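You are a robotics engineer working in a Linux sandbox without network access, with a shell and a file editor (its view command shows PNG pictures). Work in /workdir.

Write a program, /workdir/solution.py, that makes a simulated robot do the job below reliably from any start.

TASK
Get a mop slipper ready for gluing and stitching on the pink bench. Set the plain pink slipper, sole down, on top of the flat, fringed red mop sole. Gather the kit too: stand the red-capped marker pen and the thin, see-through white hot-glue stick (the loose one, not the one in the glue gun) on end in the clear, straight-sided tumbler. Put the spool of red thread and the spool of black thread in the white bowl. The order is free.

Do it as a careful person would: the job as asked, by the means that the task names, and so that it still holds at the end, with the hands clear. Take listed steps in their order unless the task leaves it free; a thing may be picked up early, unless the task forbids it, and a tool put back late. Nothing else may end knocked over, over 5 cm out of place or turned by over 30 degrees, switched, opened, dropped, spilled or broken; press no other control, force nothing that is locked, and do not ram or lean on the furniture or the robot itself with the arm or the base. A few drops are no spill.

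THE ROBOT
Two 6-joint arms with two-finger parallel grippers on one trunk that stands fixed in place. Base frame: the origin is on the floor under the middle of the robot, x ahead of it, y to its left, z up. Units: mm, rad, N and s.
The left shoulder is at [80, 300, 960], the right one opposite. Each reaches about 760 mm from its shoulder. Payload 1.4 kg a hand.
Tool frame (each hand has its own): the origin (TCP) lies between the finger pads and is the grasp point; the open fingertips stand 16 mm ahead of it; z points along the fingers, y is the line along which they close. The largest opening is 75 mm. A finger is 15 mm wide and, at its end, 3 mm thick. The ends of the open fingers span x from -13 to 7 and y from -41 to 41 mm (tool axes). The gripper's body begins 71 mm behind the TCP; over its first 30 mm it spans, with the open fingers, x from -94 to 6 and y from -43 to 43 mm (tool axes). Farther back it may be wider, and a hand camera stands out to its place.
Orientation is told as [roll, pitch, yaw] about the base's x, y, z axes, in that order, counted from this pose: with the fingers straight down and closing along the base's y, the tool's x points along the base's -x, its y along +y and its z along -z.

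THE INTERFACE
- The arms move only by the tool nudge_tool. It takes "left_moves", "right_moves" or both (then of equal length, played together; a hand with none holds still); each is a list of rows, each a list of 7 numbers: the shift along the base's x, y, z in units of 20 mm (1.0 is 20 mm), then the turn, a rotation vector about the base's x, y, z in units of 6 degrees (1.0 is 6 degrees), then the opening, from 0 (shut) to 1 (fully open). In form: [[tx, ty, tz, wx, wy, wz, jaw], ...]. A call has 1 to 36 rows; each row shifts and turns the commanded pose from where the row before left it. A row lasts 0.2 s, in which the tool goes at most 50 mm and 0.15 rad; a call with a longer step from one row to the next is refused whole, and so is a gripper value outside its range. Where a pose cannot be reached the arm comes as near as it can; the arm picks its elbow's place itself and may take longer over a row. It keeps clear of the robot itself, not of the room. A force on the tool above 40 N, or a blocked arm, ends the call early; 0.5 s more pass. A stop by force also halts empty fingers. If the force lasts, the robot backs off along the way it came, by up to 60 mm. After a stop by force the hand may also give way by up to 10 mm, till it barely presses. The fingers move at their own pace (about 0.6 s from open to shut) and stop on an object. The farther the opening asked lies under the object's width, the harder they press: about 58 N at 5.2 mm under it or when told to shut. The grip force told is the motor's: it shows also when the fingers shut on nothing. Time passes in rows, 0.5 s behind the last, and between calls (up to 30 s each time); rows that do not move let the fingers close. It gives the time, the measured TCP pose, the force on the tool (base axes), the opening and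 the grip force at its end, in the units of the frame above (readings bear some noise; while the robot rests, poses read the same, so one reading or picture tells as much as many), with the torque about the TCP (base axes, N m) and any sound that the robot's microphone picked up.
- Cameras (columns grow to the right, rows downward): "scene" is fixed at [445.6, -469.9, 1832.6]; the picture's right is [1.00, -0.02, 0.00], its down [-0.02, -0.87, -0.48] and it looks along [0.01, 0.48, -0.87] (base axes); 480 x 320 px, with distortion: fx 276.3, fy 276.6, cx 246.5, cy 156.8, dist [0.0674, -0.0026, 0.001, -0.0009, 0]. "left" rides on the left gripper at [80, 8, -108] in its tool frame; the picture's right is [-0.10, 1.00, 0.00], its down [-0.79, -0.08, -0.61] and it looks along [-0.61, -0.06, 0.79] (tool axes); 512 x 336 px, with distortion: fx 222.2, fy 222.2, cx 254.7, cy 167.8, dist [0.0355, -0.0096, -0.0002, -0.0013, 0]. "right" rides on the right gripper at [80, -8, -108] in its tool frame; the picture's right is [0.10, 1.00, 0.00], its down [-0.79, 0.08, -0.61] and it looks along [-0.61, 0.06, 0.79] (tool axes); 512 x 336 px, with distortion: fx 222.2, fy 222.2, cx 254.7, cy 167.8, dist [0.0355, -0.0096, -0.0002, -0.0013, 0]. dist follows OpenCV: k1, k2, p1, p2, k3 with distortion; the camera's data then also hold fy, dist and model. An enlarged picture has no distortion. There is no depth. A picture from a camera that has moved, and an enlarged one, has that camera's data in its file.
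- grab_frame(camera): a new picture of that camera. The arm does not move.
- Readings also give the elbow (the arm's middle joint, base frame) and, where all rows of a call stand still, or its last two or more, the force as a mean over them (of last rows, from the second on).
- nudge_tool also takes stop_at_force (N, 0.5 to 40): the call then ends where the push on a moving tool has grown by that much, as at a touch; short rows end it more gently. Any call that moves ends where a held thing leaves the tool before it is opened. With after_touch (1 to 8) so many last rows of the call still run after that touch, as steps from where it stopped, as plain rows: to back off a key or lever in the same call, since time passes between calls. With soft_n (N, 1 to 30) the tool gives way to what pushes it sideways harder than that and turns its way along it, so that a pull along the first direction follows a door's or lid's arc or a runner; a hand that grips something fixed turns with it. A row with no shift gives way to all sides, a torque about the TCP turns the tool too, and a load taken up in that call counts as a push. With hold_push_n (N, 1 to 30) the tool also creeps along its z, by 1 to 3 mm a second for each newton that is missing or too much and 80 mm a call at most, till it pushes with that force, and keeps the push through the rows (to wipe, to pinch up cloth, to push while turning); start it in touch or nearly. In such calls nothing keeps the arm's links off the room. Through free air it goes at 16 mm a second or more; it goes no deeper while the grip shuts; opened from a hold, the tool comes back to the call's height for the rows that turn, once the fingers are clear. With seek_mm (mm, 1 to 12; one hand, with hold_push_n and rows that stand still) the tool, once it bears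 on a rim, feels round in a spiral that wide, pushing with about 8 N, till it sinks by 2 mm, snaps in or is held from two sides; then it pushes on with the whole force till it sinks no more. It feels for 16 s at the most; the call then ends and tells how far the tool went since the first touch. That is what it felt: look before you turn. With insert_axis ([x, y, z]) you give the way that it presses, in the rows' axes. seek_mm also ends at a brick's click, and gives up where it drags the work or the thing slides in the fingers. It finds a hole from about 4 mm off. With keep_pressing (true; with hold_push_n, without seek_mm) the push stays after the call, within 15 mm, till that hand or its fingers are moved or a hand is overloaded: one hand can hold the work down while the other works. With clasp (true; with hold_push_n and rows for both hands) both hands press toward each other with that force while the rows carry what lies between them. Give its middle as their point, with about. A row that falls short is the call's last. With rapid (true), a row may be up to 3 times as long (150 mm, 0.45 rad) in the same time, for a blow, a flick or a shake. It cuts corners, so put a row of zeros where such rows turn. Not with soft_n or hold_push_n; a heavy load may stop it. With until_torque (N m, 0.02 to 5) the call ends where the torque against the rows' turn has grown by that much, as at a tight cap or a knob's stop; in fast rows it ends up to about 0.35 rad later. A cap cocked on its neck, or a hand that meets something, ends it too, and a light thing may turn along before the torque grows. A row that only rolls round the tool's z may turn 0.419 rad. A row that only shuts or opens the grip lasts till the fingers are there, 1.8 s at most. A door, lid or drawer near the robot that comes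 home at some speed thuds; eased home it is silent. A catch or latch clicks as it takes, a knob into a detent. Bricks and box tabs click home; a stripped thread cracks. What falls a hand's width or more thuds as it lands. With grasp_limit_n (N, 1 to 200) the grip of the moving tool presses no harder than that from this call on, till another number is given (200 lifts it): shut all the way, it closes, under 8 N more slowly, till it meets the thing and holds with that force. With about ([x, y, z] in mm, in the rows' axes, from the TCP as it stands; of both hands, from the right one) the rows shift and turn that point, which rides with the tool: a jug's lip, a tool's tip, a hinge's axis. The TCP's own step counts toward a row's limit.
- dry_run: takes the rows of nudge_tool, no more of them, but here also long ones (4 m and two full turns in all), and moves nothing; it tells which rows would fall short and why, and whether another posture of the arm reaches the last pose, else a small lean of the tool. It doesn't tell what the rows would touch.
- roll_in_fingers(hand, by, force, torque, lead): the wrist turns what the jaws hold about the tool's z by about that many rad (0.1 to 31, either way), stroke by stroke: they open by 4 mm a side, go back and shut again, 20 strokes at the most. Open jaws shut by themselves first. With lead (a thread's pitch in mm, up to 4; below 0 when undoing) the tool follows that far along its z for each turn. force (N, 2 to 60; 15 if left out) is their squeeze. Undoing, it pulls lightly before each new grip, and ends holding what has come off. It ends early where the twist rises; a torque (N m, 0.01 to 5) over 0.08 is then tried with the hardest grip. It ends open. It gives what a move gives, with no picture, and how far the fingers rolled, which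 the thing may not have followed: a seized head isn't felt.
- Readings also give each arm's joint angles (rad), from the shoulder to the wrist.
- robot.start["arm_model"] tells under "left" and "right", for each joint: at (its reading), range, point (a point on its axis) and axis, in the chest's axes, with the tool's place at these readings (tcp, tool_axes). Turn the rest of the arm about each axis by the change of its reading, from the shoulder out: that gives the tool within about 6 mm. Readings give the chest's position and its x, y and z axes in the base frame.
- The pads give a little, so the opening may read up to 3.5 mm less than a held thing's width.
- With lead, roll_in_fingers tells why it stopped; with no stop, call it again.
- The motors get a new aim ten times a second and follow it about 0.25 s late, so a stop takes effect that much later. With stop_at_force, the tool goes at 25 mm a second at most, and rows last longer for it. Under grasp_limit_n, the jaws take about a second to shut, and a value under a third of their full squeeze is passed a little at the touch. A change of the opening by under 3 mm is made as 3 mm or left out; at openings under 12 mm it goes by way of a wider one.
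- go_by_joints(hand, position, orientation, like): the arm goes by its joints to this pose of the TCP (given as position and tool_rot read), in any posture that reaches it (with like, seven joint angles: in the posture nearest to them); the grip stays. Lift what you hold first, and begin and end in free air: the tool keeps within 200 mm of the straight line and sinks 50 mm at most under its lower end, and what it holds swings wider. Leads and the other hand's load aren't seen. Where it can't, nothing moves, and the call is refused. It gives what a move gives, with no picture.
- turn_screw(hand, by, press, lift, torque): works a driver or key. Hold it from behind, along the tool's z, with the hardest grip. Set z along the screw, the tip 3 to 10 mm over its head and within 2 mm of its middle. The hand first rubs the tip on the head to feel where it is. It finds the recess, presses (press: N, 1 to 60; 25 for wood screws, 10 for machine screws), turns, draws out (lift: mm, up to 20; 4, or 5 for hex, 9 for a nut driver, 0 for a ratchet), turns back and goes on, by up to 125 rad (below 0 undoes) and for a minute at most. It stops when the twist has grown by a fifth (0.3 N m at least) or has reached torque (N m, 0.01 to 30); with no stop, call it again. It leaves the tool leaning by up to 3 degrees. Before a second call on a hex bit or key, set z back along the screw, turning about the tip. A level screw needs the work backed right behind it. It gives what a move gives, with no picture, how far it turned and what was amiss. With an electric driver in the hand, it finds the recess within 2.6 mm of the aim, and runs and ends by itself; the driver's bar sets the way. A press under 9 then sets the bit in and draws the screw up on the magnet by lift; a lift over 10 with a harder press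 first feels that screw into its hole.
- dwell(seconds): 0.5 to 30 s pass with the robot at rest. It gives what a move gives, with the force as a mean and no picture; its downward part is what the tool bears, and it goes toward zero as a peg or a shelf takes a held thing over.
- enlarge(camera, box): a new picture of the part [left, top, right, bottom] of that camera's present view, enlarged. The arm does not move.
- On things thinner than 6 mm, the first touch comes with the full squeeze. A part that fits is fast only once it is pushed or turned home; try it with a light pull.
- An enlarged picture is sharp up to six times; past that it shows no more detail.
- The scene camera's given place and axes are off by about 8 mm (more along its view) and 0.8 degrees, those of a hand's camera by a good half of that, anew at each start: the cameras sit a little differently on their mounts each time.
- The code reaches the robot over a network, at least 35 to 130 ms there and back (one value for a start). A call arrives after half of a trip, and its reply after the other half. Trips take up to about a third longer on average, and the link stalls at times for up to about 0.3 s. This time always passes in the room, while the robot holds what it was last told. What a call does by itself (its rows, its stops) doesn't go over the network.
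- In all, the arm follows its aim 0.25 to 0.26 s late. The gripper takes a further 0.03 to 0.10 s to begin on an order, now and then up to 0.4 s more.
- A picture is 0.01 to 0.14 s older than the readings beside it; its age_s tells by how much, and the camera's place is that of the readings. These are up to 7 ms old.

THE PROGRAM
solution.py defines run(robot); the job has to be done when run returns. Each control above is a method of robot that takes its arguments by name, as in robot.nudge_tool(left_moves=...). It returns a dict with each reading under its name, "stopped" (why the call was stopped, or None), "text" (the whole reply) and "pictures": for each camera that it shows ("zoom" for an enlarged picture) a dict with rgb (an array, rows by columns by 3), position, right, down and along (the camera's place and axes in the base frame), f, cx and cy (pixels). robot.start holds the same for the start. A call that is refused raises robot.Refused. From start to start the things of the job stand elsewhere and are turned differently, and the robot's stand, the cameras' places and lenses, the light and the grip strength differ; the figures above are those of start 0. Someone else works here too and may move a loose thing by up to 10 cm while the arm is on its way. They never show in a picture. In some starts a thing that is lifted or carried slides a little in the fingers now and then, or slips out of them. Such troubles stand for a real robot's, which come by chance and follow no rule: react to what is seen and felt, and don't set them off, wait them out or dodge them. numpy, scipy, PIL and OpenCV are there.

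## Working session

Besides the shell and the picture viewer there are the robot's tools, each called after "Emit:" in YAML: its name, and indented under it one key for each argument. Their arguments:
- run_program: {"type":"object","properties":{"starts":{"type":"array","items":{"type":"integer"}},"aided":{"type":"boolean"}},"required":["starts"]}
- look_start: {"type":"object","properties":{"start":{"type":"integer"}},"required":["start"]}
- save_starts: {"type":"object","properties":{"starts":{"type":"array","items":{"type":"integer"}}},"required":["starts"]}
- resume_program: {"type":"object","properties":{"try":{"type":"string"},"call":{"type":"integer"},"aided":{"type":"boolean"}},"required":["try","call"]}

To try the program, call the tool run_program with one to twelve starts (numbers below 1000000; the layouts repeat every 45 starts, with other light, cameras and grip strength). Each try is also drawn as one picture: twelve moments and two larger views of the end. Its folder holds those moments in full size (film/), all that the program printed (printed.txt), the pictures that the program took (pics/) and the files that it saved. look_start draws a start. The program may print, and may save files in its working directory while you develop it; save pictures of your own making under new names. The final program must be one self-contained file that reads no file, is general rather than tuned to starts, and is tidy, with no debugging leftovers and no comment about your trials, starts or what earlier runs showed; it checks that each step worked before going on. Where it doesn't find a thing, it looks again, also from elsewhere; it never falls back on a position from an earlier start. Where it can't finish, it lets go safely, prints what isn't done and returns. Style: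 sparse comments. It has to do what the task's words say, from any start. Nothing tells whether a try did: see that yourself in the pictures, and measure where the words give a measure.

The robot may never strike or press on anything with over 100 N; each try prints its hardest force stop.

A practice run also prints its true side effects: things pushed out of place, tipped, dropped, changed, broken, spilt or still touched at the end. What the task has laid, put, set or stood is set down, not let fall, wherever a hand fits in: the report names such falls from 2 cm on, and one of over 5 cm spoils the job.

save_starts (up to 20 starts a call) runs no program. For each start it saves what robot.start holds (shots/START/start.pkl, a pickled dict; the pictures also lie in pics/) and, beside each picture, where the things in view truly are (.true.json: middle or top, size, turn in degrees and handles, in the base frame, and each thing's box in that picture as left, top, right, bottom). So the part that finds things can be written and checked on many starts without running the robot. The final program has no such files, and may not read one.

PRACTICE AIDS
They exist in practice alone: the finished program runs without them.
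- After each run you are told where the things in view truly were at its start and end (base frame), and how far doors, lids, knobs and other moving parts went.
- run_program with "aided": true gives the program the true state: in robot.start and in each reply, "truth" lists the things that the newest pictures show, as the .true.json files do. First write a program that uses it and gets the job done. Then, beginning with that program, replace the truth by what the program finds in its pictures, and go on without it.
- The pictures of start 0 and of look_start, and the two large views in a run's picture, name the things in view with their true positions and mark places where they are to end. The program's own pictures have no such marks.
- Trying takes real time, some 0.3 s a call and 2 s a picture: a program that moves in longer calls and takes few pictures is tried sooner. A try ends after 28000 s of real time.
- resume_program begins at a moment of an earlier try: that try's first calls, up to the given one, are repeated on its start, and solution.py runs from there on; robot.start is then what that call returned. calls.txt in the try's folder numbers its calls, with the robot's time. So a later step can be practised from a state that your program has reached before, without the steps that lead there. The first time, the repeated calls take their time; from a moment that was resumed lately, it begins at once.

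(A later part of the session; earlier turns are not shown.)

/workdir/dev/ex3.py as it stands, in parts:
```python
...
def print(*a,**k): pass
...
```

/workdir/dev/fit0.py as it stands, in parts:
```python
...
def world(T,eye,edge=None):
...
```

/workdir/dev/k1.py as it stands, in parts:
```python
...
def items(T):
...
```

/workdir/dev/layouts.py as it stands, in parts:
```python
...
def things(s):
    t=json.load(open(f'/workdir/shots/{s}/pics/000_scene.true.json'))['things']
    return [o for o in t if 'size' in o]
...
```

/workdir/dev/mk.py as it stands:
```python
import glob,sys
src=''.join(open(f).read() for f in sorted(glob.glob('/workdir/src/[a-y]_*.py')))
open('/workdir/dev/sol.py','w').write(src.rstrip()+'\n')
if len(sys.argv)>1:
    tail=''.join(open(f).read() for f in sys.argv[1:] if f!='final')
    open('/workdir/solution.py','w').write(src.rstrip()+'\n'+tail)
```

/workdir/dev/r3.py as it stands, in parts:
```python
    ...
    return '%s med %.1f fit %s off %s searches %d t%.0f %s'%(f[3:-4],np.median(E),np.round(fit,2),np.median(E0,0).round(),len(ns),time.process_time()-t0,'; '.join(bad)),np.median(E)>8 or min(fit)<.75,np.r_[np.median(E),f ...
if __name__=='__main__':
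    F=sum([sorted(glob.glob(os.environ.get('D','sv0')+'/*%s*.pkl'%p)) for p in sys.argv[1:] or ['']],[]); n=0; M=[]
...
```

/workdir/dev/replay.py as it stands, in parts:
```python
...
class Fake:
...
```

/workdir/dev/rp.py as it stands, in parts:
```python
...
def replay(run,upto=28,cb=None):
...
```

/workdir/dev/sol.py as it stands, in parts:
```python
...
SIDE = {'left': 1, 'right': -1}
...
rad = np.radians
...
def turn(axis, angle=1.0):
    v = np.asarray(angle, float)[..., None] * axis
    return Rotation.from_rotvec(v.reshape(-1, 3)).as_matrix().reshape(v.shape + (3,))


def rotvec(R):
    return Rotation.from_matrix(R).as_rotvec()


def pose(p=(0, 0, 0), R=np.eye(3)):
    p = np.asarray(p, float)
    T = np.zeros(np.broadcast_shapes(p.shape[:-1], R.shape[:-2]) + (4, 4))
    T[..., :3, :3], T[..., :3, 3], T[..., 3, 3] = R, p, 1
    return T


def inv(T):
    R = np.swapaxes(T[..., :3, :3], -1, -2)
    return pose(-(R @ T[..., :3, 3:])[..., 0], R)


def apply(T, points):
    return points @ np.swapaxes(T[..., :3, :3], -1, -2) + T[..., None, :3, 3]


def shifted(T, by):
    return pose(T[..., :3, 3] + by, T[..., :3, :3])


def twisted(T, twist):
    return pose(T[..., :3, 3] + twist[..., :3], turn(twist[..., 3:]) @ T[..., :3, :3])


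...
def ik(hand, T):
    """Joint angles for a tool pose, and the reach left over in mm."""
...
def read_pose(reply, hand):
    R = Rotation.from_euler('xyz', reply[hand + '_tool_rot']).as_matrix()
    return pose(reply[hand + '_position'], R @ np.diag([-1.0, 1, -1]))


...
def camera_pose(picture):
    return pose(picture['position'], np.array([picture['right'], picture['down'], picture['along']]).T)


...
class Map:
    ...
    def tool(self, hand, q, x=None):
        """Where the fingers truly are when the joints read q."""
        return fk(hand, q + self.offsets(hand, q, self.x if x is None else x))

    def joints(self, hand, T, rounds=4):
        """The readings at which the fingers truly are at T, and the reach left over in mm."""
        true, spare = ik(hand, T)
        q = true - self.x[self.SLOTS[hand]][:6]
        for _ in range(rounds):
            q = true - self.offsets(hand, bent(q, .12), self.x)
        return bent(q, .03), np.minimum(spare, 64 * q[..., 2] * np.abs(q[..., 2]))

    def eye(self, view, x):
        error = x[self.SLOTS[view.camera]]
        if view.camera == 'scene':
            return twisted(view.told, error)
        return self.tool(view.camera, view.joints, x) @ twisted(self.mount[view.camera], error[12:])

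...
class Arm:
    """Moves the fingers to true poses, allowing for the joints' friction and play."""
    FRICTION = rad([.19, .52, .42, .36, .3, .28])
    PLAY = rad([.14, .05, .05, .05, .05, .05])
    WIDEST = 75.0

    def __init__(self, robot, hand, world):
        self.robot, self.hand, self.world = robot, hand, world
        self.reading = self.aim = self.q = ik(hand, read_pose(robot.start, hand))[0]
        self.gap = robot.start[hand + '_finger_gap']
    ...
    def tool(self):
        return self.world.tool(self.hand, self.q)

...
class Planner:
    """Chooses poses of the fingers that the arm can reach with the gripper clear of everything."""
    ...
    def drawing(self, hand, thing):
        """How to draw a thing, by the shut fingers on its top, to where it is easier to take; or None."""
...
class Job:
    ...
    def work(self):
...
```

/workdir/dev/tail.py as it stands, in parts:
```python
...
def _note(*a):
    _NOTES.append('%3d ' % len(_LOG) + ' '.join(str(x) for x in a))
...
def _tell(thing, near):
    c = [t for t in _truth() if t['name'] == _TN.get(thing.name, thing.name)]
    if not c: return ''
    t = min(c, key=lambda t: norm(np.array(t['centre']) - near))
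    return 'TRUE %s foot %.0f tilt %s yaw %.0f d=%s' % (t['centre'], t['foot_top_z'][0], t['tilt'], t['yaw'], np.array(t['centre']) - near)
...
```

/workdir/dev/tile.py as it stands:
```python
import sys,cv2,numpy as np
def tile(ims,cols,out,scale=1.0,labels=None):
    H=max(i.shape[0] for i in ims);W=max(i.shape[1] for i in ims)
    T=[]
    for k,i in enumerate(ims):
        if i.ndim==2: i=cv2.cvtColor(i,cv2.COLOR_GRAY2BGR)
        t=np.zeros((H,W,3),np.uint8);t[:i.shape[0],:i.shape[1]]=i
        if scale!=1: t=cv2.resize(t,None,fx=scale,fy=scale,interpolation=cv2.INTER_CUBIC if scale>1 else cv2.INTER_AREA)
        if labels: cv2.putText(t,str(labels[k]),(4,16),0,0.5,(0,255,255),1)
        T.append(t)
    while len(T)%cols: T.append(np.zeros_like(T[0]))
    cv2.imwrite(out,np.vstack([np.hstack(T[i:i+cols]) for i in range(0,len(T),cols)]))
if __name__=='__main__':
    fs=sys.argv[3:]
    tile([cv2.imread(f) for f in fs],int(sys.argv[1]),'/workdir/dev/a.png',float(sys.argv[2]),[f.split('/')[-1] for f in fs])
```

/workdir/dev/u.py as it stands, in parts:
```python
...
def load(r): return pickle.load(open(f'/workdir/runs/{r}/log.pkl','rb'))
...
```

View /workdir/dev/a.png

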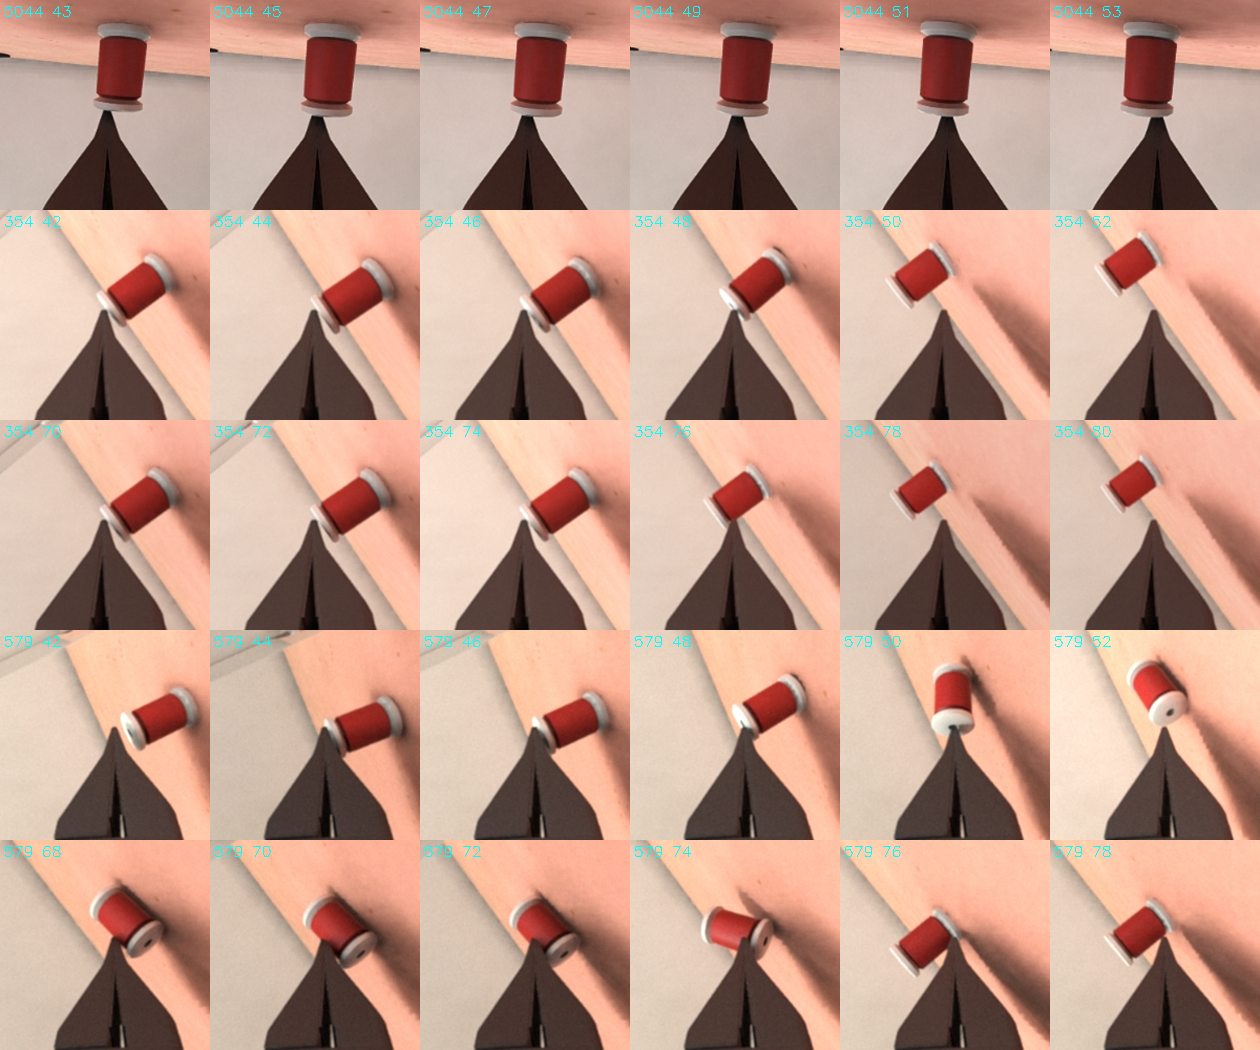

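```bash
cd /workdir/dev && cat > y1.py <<'E'
from u import *
import sol,json,glob,replay
from PIL import Image
L=load('041_start5044')
job=sol.Job(replay.Fake(L))
try: job.work()
except replay.End as e: print('end',e)
W=job.world
pickle.dump(W,open('w5044.pkl','wb'))
print(np.degrees(W.x[W.SLOTS['right']][:9]))
for f in sorted(glob.glob('/workdir/runs/040_start5044/pics/*_right.json')):
    n=int(f.split('/')[-1][:3])
    if n<180: continue
    T=camera_pose(json.load(open(f)))@inv(W.mount['right'])
    q,sp=ik('right',T); Tt=W.tool('right',q)
    print(n,'tip',apply(Tt,16*Z)[0],'q',np.degrees(q),'z',Tt[:3,2],'spare %.1f'%sp)
E
python3 y1.py
```

```text
[-0.08  0.01  0.04  3.12 -0.83 -3.47  0.86  1.13 -0.22]
183 tip [ 768.75 -121.15  897.13] q [18.87 67.56 25.16 19.02 22.75 15.62] z [ 0.91 -0.08 -0.4 ] spare 12.4
194 tip [ 771.22 -122.6   872.84] q [18.28 75.18 13.24 25.22 22.16 14.83] z [ 0.9  -0.08 -0.43] spare 3.4
206 tip [ 770.59 -124.93  898.31] q [18.65 66.29 28.48 15.86 22.73 15.  ] z [ 0.92 -0.08 -0.38] spare 15.9
212 tip [ 766.79 -123.39  852.86] q [18.41 76.01 14.58 25.13 22.48 15.25] z [ 0.88 -0.09 -0.46] spare 4.2
224 tip [ 770.55 -124.41  897.88] q [18.62 66.35 28.37 16.   22.44 15.04] z [ 0.92 -0.08 -0.39] spare 15.7
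234 tip [ 769.32 -121.64  869.55] q [18.43 74.94 14.03 25.28 22.25 15.04] z [ 0.89 -0.08 -0.44] spare 3.9
247 tip [ 771.13 -126.23  897.48] q [18.48 66.13 29.08 15.3  22.29 14.56] z [ 0.92 -0.08 -0.38] spare 16.5
253 tip [ 767.05 -122.39  855.3 ] q [18.44 76.22 13.7  25.62 22.31 14.87] z [ 0.88 -0.08 -0.46] spare 3.7
265 tip [ 770.3  -126.2   897.02] q [18.52 65.85 29.66 15.16 22.36 14.78] z [ 0.92 -0.08 -0.38] spare 17.2
269 tip [ 768.04 -125.86  855.09] q [18.14 75.76 14.74 24.96 22.14 14.77] z [ 0.88 -0.09 -0.46] spare 4.3
282 tip [ 771.37 -126.52  898.05] q [18.46 66.41 28.31 15.88 22.45 14.69] z [ 0.92 -0.08 -0.38] spare 15.7
286 tip [ 770.13 -125.71  856.15] q [18.13 76.75 12.98 25.07 22.41 14.7 ] z [ 0.89 -0.09 -0.45] spare 3.3
297 tip [ 771.41 -125.66  898.19] q [18.62 66.56 28.13 15.77 22.84 14.49] z [ 0.92 -0.08 -0.38] spare 15.5
307 tip [ 768.11 -119.96  848.3 ] q [18.63 75.64 16.99 22.4  22.07 14.65] z [ 0.89 -0.08 -0.45] spare 5.7
318 tip [ 771.77 -125.6   898.1 ] q [18.39 66.86 27.2  16.66 22.01 14.57] z [ 0.92 -0.07 -0.39] spare 14.5
325 tip [ 769.04 -122.06  865.27] q [18.33 75.84 12.81 25.97 21.96 14.68] z [ 0.89 -0.08 -0.45] spare 3.2
337 tip [ 771.46 -124.5   897.82] q [18.57 66.66 27.89 15.99 22.3  14.5 ] z [ 0.92 -0.07 -0.38] spare 15.2
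343 tip [ 769.26 -125.    857.64] q [18.18 76.87 12.2  25.93 22.32 14.49] z [ 0.89 -0.09 -0.45] spare 2.9
354 tip [ 769.77 -123.79  898.66] q [18.74 66.2  28.42 16.21 22.59 14.84] z [ 0.92 -0.08 -0.39] spare 15.8
362 tip [ 767.63 -124.77  850.1 ] q [18.19 77.38 12.26 26.13 22.16 14.66] z [ 0.88 -0.09 -0.46] spare 3.0
373 tip [ 775.72 -128.01  899.81] q [17.04 65.52 30.1  13.96 16.57 11.5 ] z [ 0.92  0.   -0.38] spare 17.7
378 tip [ 772.97 -127.12  853.59] q [16.78 74.76 17.38 22.41 16.37 11.24] z [ 0.89 -0.01 -0.46] spare 5.9
389 tip [ 771.2  -124.94  897.76] q [18.59 66.67 27.81 16.16 22.54 14.67] z [ 0.92 -0.08 -0.38] spare 15.1
395 tip [ 767.42 -121.71  850.9 ] q [18.42 77.15 12.7  25.72 22.11 14.73] z [ 0.88 -0.08 -0.46] spare 3.2
407 tip [ 777.01 -128.47  898.1 ] q [16.93 66.26 28.98 14.32 16.52 11.42] z [ 0.92  0.   -0.38] spare 16.4
412 tip [ 774.46 -125.67  855.33] q [16.89 74.27 18.66 20.85 16.41 11.33] z [ 0.89 -0.   -0.45] spare 6.8
423 tip [ 776.19 -128.61  896.98] q [17.03 65.95 29.86 13.82 16.79 11.35] z [ 0.92 -0.   -0.38] spare 17.4
428 tip [ 772.93 -127.25  855.01] q [16.75 74.91 16.69 23.   16.32 11.16] z [ 0.89 -0.01 -0.46] spare 5.5
```

```bash
cd /workdir/dev && cat > y2.py <<'E'
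from u import *
import sol,json
W=pickle.load(open('w5044.pkl','rb'))
T=camera_pose(json.load(open('/workdir/runs/040_start5044/pics/212_right.json')))@inv(W.mount['right'])
q,sp=ik('right',T); T0=W.tool('right',q); tip=apply(T0,16*Z)[0]
for x in (755,765,770,775,780):
  for z in (858,843,832):
    T=shifted(T0,np.array([x,-123,z])-tip)
    o=[]
    for r in (1,2,3,4,5,8):
        q,sp=W.joints('right',T,r); o.append('%s e%4.1f'%(np.round(W.tool('right',q)[:3,3]-T[:3,3],0),np.degrees(q[2])))
    print(x,z,'true spare %.1f'%ik('right',T)[1],'sp %.1f'%W.joints('right',T,1)[1],*o)
E
python3 y2.py
```

```text
755 858 true spare 11.1 sp 11.1 [ 1. -3.  2.] e32.2 [ 0. -0.  0.] e32.2 [ 0. -0.  0.] e32.2 [ 0. -0.  0.] e32.2 [ 0. -0.  0.] e32.2 [ 0. -0.  0.] e32.2
755 843 true spare 12.6 sp 12.6 [ 1. -3.  2.] e33.7 [ 0. -0.  0.] e33.8 [ 0. -0.  0.] e33.8 [ 0. -0.  0.] e33.8 [ 0. -0.  0.] e33.8 [ 0. -0.  0.] e33.8
755 832 true spare 13.4 sp 13.4 [ 1. -3.  2.] e34.5 [ 0. -0.  0.] e34.6 [ 0. -0.  0.] e34.6 [ 0. -0.  0.] e34.6 [ 0. -0.  0.] e34.6 [ 0. -0.  0.] e34.6
765 858 true spare 1.8 sp 1.8 [ 1. -2.  1.] e17.8 [ 0. -0.  0.] e17.8 [ 0. -0.  0.] e17.8 [ 0. -0.  0.] e17.8 [ 0. -0.  0.] e17.8 [ 0. -0.  0.] e17.8
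765 843 true spare 3.2 sp 3.2 [ 1. -2.  2.] e21.1 [ 0. -0.  0.] e21.2 [ 0. -0.  0.] e21.2 [ 0. -0.  0.] e21.2 [ 0. -0.  0.] e21.2 [ 0. -0.  0.] e21.2
765 832 true spare 4.0 sp 4.0 [ 1. -2.  2.] e22.6 [ 0. -0.  0.] e22.7 [ 0. -0.  0.] e22.7 [ 0. -0.  0.] e22.7 [ 0. -0.  0.] e22.7 [ 0. -0.  0.] e22.7
770 858 true spare -2.9 sp -2.9 [-3. -1. -0.] e 8.3 [-3. -1. -0.] e 8.3 [-3. -1. -0.] e 8.3 [-3. -1. -0.] e 8.3 [-3. -1. -0.] e 8.3 [-3. -1. -0.] e 8.3
770 843 true spare -1.5 sp -1.5 [-1. -0. -0.] e 8.3 [-1. -0. -0.] e 8.3 [-1. -0. -0.] e 8.3 [-1. -0. -0.] e 8.3 [-1. -0. -0.] e 8.3 [-1. -0. -0.] e 8.3
770 832 true spare -0.7 sp -0.7 [-1. -0. -0.] e 8.3 [-1. -0. -0.] e 8.3 [-1. -0. -0.] e 8.3 [-1. -0. -0.] e 8.3 [-1. -0. -0.] e 8.3 [-1. -0. -0.] e 8.3
775 858 true spare -7.6 sp -7.6 [-7. -2. -1.] e 8.3 [-7. -2. -1.] e 8.3 [-7. -2. -1.] e 8.3 [-7. -2. -1.] e 8.3 [-7. -2. -1.] e 8.3 [-7. -2. -1.] e 8.3
775 843 true spare -6.2 sp -6.2 [-6. -2. -1.] e 8.3 [-6. -2. -1.] e 8.3 [-6. -2. -1.] e 8.3 [-6. -2. -1.] e 8.3 [-6. -2. -1.] e 8.3 [-6. -2. -1.] e 8.3
775 832 true spare -5.4 sp -5.4 [-5. -2. -0.] e 8.3 [-5. -2. -0.] e 8.3 [-5. -2. -0.] e 8.3 [-5. -2. -0.] e 8.3 [-5. -2. -0.] e 8.3 [-5. -2. -0.] e 8.3
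780 858 true spare -12.3 sp -12.3 [-12.  -4.  -1.] e 8.3 [-12.  -4.  -1.] e 8.3 [-12.  -4.  -1.] e 8.3 [-12.  -4.  -1.] e 8.3 [-12.  -4.  -1.] e 8.3 [-12.  -4.  -1.] e 8.3
780 843 true spare -10.9 sp -10.9 [-10.  -3.  -1.] e 8.3 [-10.  -3.  -1.] e 8.3 [-10.  -3.  -1.] e 8.3 [-10.  -3.  -1.] e 8.3 [-10.  -3.  -1.] e 8.3 [-10.  -3.  -1.] e 8.3
780 832 true spare -10.1 sp -10.1 [-10.  -3.  -1.] e 8.3 [-10.  -3.  -1.] e 8.3 [-10.  -3.  -1.] e 8.3 [-10.  -3.  -1.] e 8.3 [-10.  -3.  -1.] e 8.3 [-10.  -3.  -1.] e 8.3
```

```bash
cd /workdir/dev && cat > force2.py <<'E'

_init = Job.__init__
def _only(self, robot):
    _init(self, robot); self.items = [self.world.things[n] for n in ('marker', 'red spool')]
Job.__init__ = _only
_choose = Planner.choose
def _forced(self, things):
    t = things[0] if things else None
    if t and t.name == 'marker': return _choose(self, [t])
    if t and t.tries < 1:
        o = [(m.cost, h) for h in SIDE for m in [self.drawing(h, t)] if m]
        if o:
            _note('choose -> forced draw'); return min(o)[1], t, 'draw'
    return None
Planner.choose = _forced
_follow = Arm.follow
def _split(self, path, touching=False):
    _follow(self, path, touching)
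    if self.jaw == 0 and not self.held:
        want = self.world.tool(self.hand, path[-1])
        _note('STROKE want', apply(want, 16 * Z)[0], np.degrees(path[-1]), 'is', apply(self.tool, 16 * Z)[0], 'lag', np.degrees(self.aim - self.reading), 'q', np.degrees(self.q), _tell(self.world.things['red spool'], self.tool[:3, 3]))
Arm.follow = _split
E
python3 mk.py tail.py force2.py
```

```text
(no output)
```

Emit:
run_program:
  starts: [5044]
  aided: true

```text
start 5044: the program ran to its end; ended at 256 s after 81 calls; force stops 0; side effects: none; picture: runs/043_start5044/film.png
truly, at the start (base frame, mm): thread spool middle [767.0, -121.0, 821.0], turned 149.0 degrees; white bowl middle [630.0, 0.0, 831.0], turned 166.0 degrees; thread spool middle [560.0, -135.0, 821.0], turned -133.0 degrees; glue stick middle [504.0, -206.0, 803.0], turned 180.0 degrees; tumbler middle [638.0, -196.0, 855.0], turned 169.0 degrees; marker pen middle [645.0, -320.0, 809.0], turned 0.0 degrees; right-foot plain slipper middle [600.0, 161.0, 834.0], turned 0.0 degrees; mop sole middle [637.0, 417.0, 808.0], turned -170.0 degrees; mending drawer middle [670.0, -283.0, 673.0], slid to 0.0 (shut 0.0, open 340.0); craft drawer middle [670.0, 250.0, 673.0], slid to 0.0 (shut 0.0, open 340.0)
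truly, at the end (base frame, mm): thread spool middle [734.0, -94.0, 821.0], turned 154.0 degrees; white bowl middle [630.0, 0.0, 831.0], turned 166.0 degrees; thread spool middle [560.0, -135.0, 821.0], turned -133.0 degrees; glue stick middle [504.0, -206.0, 803.0], turned 180.0 degrees; tumbler middle [638.0, -196.0, 855.0], turned 169.0 degrees; marker pen middle [628.0, -192.0, 875.0], turned -32.0 degrees; right-foot plain slipper middle [600.0, 161.0, 834.0], turned 0.0 degrees; mop sole middle [637.0, 417.0, 808.0], turned -170.0 degrees
truly, parts that move: mending drawer slides from 0 (shut) to 340 (open) mm: 0 at the start, 0 to 0 on the way, 0 at the end; craft drawer slides from 0 (shut) to 340 (open) mm: 0 at the start, 0 to 0 on the way, 0 at the end; glue gun trigger slides from 0 (shut) to 14 (open) mm: -0 at the start, -0 to -0 on the way, -0 at the end; glue gun switch slides from 0 (shut) to 12 (open) mm: 0 at the start, 0 to 0 on the way, 0 at the end
Not done: the red spool is not in its place (bowl).
```

```bash
cd /workdir && grep -A200 "forced draw" runs/043_start5044/notes.txt | grep "STROKE\|last_look\| go \|drawing\|fuse" | sed 's/foot 800//; s/ yaw.*//' | cut -c1-250
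```

```text
 62 drawing [right,red spool] -> Move(c34.9 p[ 762.4 -125.2  847.3] pitch63 gap0) [-35.   35.7   0. ]
 65 STROKE want [ 777.1 -124.   891. ] [16.2 66.3 30.2 13.3 11.4  8.6] is [ 778.3 -126.8  896.7] lag [ 0.1  0.4  1.3 -1.2  0.1 -0.1] q [15.8 66.4 28.5 14.9 11.   8.9] TRUE [767.0, -121.0, 821.0]  tilt 0
 67 fuse [right] -> red s:[0.88,0.83] 
 67 fuse [scene] -> bowl:[1.00,0.05] red s:[0.51,0.60] black:[0.82,0.45] tumbl:[0.88,0.77] glue :[1.00,0.24] 
 67 drawing [right,red spool] -> Move(c39.0 p[ 762.5 -125.2  847.3] pitch63 gap0) [-35.   35.7   0. ]
 68 STROKE want [ 777.2 -124.   891. ] [16.  66.4 30.1 13.4 11.4  8.4] is [ 777.8 -122.8  893.3] lag [ 0.2 -0.   2.2 -1.4  0.5 -0.3] q [16.  66.7 29.  14.  11.1  8.4] TRUE [767.0, -121.0, 821.0]  tilt 0
 68 go [[ 762.5 -125.2  897.3]] ->  err [0.7 1.1 2.3] F [1.9, 1.1, 1.5] gap 0.0 n=2 
 69 STROKE want [ 776.7 -124.1  858. ] [15.6 74.5 17.6 21.4 11.2  8.4] is [ 778.5 -125.4  864.3] lag [ 0.1 -0.6  3.  -1.6  0.5  0.1] q [15.4 75.6 14.2 23.4 11.1  8.2] TRUE [767.0, -121.0, 821.0]  tilt 0
 70 STROKE want [ 776.7 -124.1  858. ] [15.6 74.5 17.6 21.4 11.2  8.4] is [ 778.  -126.   849.9] lag [ 0.3 -1.6  3.1 -0.9  0.5  0.5] q [15.4 75.6 17.2 20.8 11.2  8.3] TRUE [767.0, -121.0, 822.0]  tilt 0
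 71 STROKE want [ 776.7 -124.1  858. ] [15.6 74.5 17.6 21.4 11.2  8.4] is [ 771.7 -126.   850.3] lag [ 0.3 -2.1  3.2 -2.   0.1  0.2] q [15.6 75.1 16.6 23.9 11.6  8.7] TRUE [767.0, -121.0, 821.0]  tilt 0
 72 STROKE want [ 776.7 -124.1  858. ] [15.6 74.5 17.6 21.4 11.2  8.4] is [ 773.5 -124.3  849.3] lag [ 0.2 -1.7  1.1 -1.4  0.1 -0.1] q [15.6 74.1 19.6 21.  10.8  8.3] TRUE [767.0, -121.0, 821.0]  tilt 0
 72 go [[ 762.5 -125.2  865.3]] ->  err [-3.1 -0.3 -8.5] F [-7.0, -2.2, -2.2] gap 0.0 n=2 
 74 fuse [right] ->  
 74 fuse [scene] -> bowl:[1.00,0.10] tumbl:[0.90,0.69] glue :[1.00,0.24] 
 74 last_look [right,red spool,Move(c39.0 p[ 762.5 -125.2  847.3] pitch63 gap0)] -> [ 762.5 -125.2  847.3] 
 75 STROKE want [741.7 -88.4 832. ] [20.7 65.  43.2  6.2 15.4 10.7] is [752.3 -90.3 844.9] lag [ 0.5 -0.9  2.2  0.9 -0.2  0.5] q [20.4 65.4 42.   4.  15.9 10.5] TRUE [737.0, -95.0, 822.0]  tilt 0
 76 STROKE want [752.3 -90.3 889.9] [20.4 61.7 38.6 11.  15.9 10.5] is [748.5 -88.3 881. ] lag [ 0.3 -1.5  0.2 -0.9 -0.3 -0.1] q [20.7 62.4 38.  12.7 15.9 11.1] TRUE [734.0, -94.0, 821.0]  tilt 0
 76 go [[737.7 -91.3 896.4],12] ->  err [-3.6  2.1 -8.6] F [-1.4, -0.9, -2.3] gap 0.0 n=None 
 80 fuse [scene] -> bowl:[1.00,0.97] slipp:[0.98,0.80] red s:[0.75,1.00] black:[0.89,1.00] tumbl:[0.90,0.66] glue :[0.98,0.67] 
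 80 fuse [scene] -> bowl:[1.00,0.71] slipp:[0.99,0.17] red s:[0.74,1.00] black:[0.91,1.00] tumbl:[0.92,1.00] glue :[0.99,0.33] 
 80 drawing [left,red spool] ->  None
 80 drawing [right,red spool] ->  None
 81 fuse [scene] -> bowl:[1.00,0.69] slipp:[0.97,0.13] red s:[0.74,1.00] black:[0.91,1.00] tumbl:[0.92,1.00] glue :[0.91,1.00] 
```

```bash
cd /workdir && cat > solution.py <<'E'
def run(robot):
    print(robot.start['text'])
    robot.grab_frame(camera='right')
    print(robot.dry_run(right_moves=[[0,0,0,0,0,0,0]])['text'])
E
```

```text
(no output)
```

Emit:
resume_program:
  try: "040_start5044"
  call: 170

```text
start 5044: the program ran to its end; ended at 427 s after 2 calls; force stops 0; side effects: none; picture: runs/044_start5044/film.png
truly, at the start (base frame, mm): thread spool middle [767.0, -121.0, 821.0], turned 149.0 degrees; white bowl middle [630.0, 0.0, 831.0], turned 166.0 degrees; thread spool middle [560.0, -135.0, 821.0], turned -133.0 degrees; glue stick middle [504.0, -206.0, 803.0], turned 180.0 degrees; tumbler middle [638.0, -196.0, 855.0], turned 169.0 degrees; marker pen middle [645.0, -320.0, 809.0], turned 0.0 degrees; right-foot plain slipper middle [600.0, 161.0, 834.0], turned 0.0 degrees; mop sole middle [637.0, 417.0, 808.0], turned -170.0 degrees; mending drawer middle [670.0, -283.0, 673.0], slid to 0.0 (shut 0.0, open 340.0); craft drawer middle [670.0, 250.0, 673.0], slid to 0.0 (shut 0.0, open 340.0)
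truly, at the end (base frame, mm): thread spool middle [767.0, -121.0, 821.0], turned 149.0 degrees; white bowl middle [630.0, 0.0, 831.0], turned 166.0 degrees; thread spool middle [649.0, -3.0, 828.0], turned -124.0 degrees; glue stick middle [624.0, -198.0, 856.0], turned 146.0 degrees; tumbler middle [638.0, -196.0, 855.0], turned 169.0 degrees; marker pen middle [630.0, -185.0, 876.0], turned -22.0 degrees; right-foot plain slipper middle [636.0, 414.0, 850.0], turned 10.0 degrees; mop sole middle [639.0, 416.0, 808.0], turned -170.0 degrees; mending drawer middle [670.0, -283.0, 673.0], slid to 0.0 (shut 0.0, open 340.0); glue gun trigger middle [935.0, -306.0, 816.0], slid to -0.0 (shut 0.0, open 14.0); glue gun middle [929.0, -299.0, 816.0], turned 128.0 degrees; craft drawer middle [670.0, 250.0, 673.0], slid to 0.0 (shut 0.0, open 340.0)
truly, parts that move: mending drawer slides from 0 (shut) to 340 (open) mm: 0 at the start, 0 to 0 on the way, 0 at the end; craft drawer slides from 0 (shut) to 340 (open) mm: 0 at the start, 0 to 0 on the way, 0 at the end; shoe care drawer slides from 0 (shut) to 340 (open) mm: 0 at the start, 0 to 0 on the way, 0 at the end; glue gun trigger slides from 0 (shut) to 14 (open) mm: -0 at the start, -0 to -0 on the way, -0 at the end
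t: 426.7
left_position: [231.4, 300.3, 977.2]
left_tool_rot: [-0.009, -0.024, 0.017]
left_ft_force: [3.1, 1.0, 1.6]
left_moment: [-0.03, -0.01, -0.07]
left_finger_gap: 74.9
left_finger_force: 0.1
left_joint angles: [-0.014, -0.239, 0.0, 2.042, 1.314, 1.562, 0.005]
left_elbow: [17.1, 298.9, 1215.8]
right_position: [701.6, -107.4, 850.7]
right_tool_rot: [0.19, -1.152, -0.314]
right_ft_force: [7.7, 1.6, 0.3]
right_moment: [-0.02, 0.34, 0.08]
right_finger_gap: 0.0
right_finger_force: 18.2
right_joint angles: [0.38, 1.049, 0.0, 1.176, -0.199, 2.014, 0.291]
right_elbow: [291.1, -208.1, 1092.0]
right joints allow a turn about the tool's z of: [1.745, -2.269]
chest position: [-0.1, -0.1, 959.9]
chest axes: [[1.0, 0.0, 0.0], [0.0, 1.0, 0.0], [0.0, 0.0, 1.0]]
every row is in reach
```

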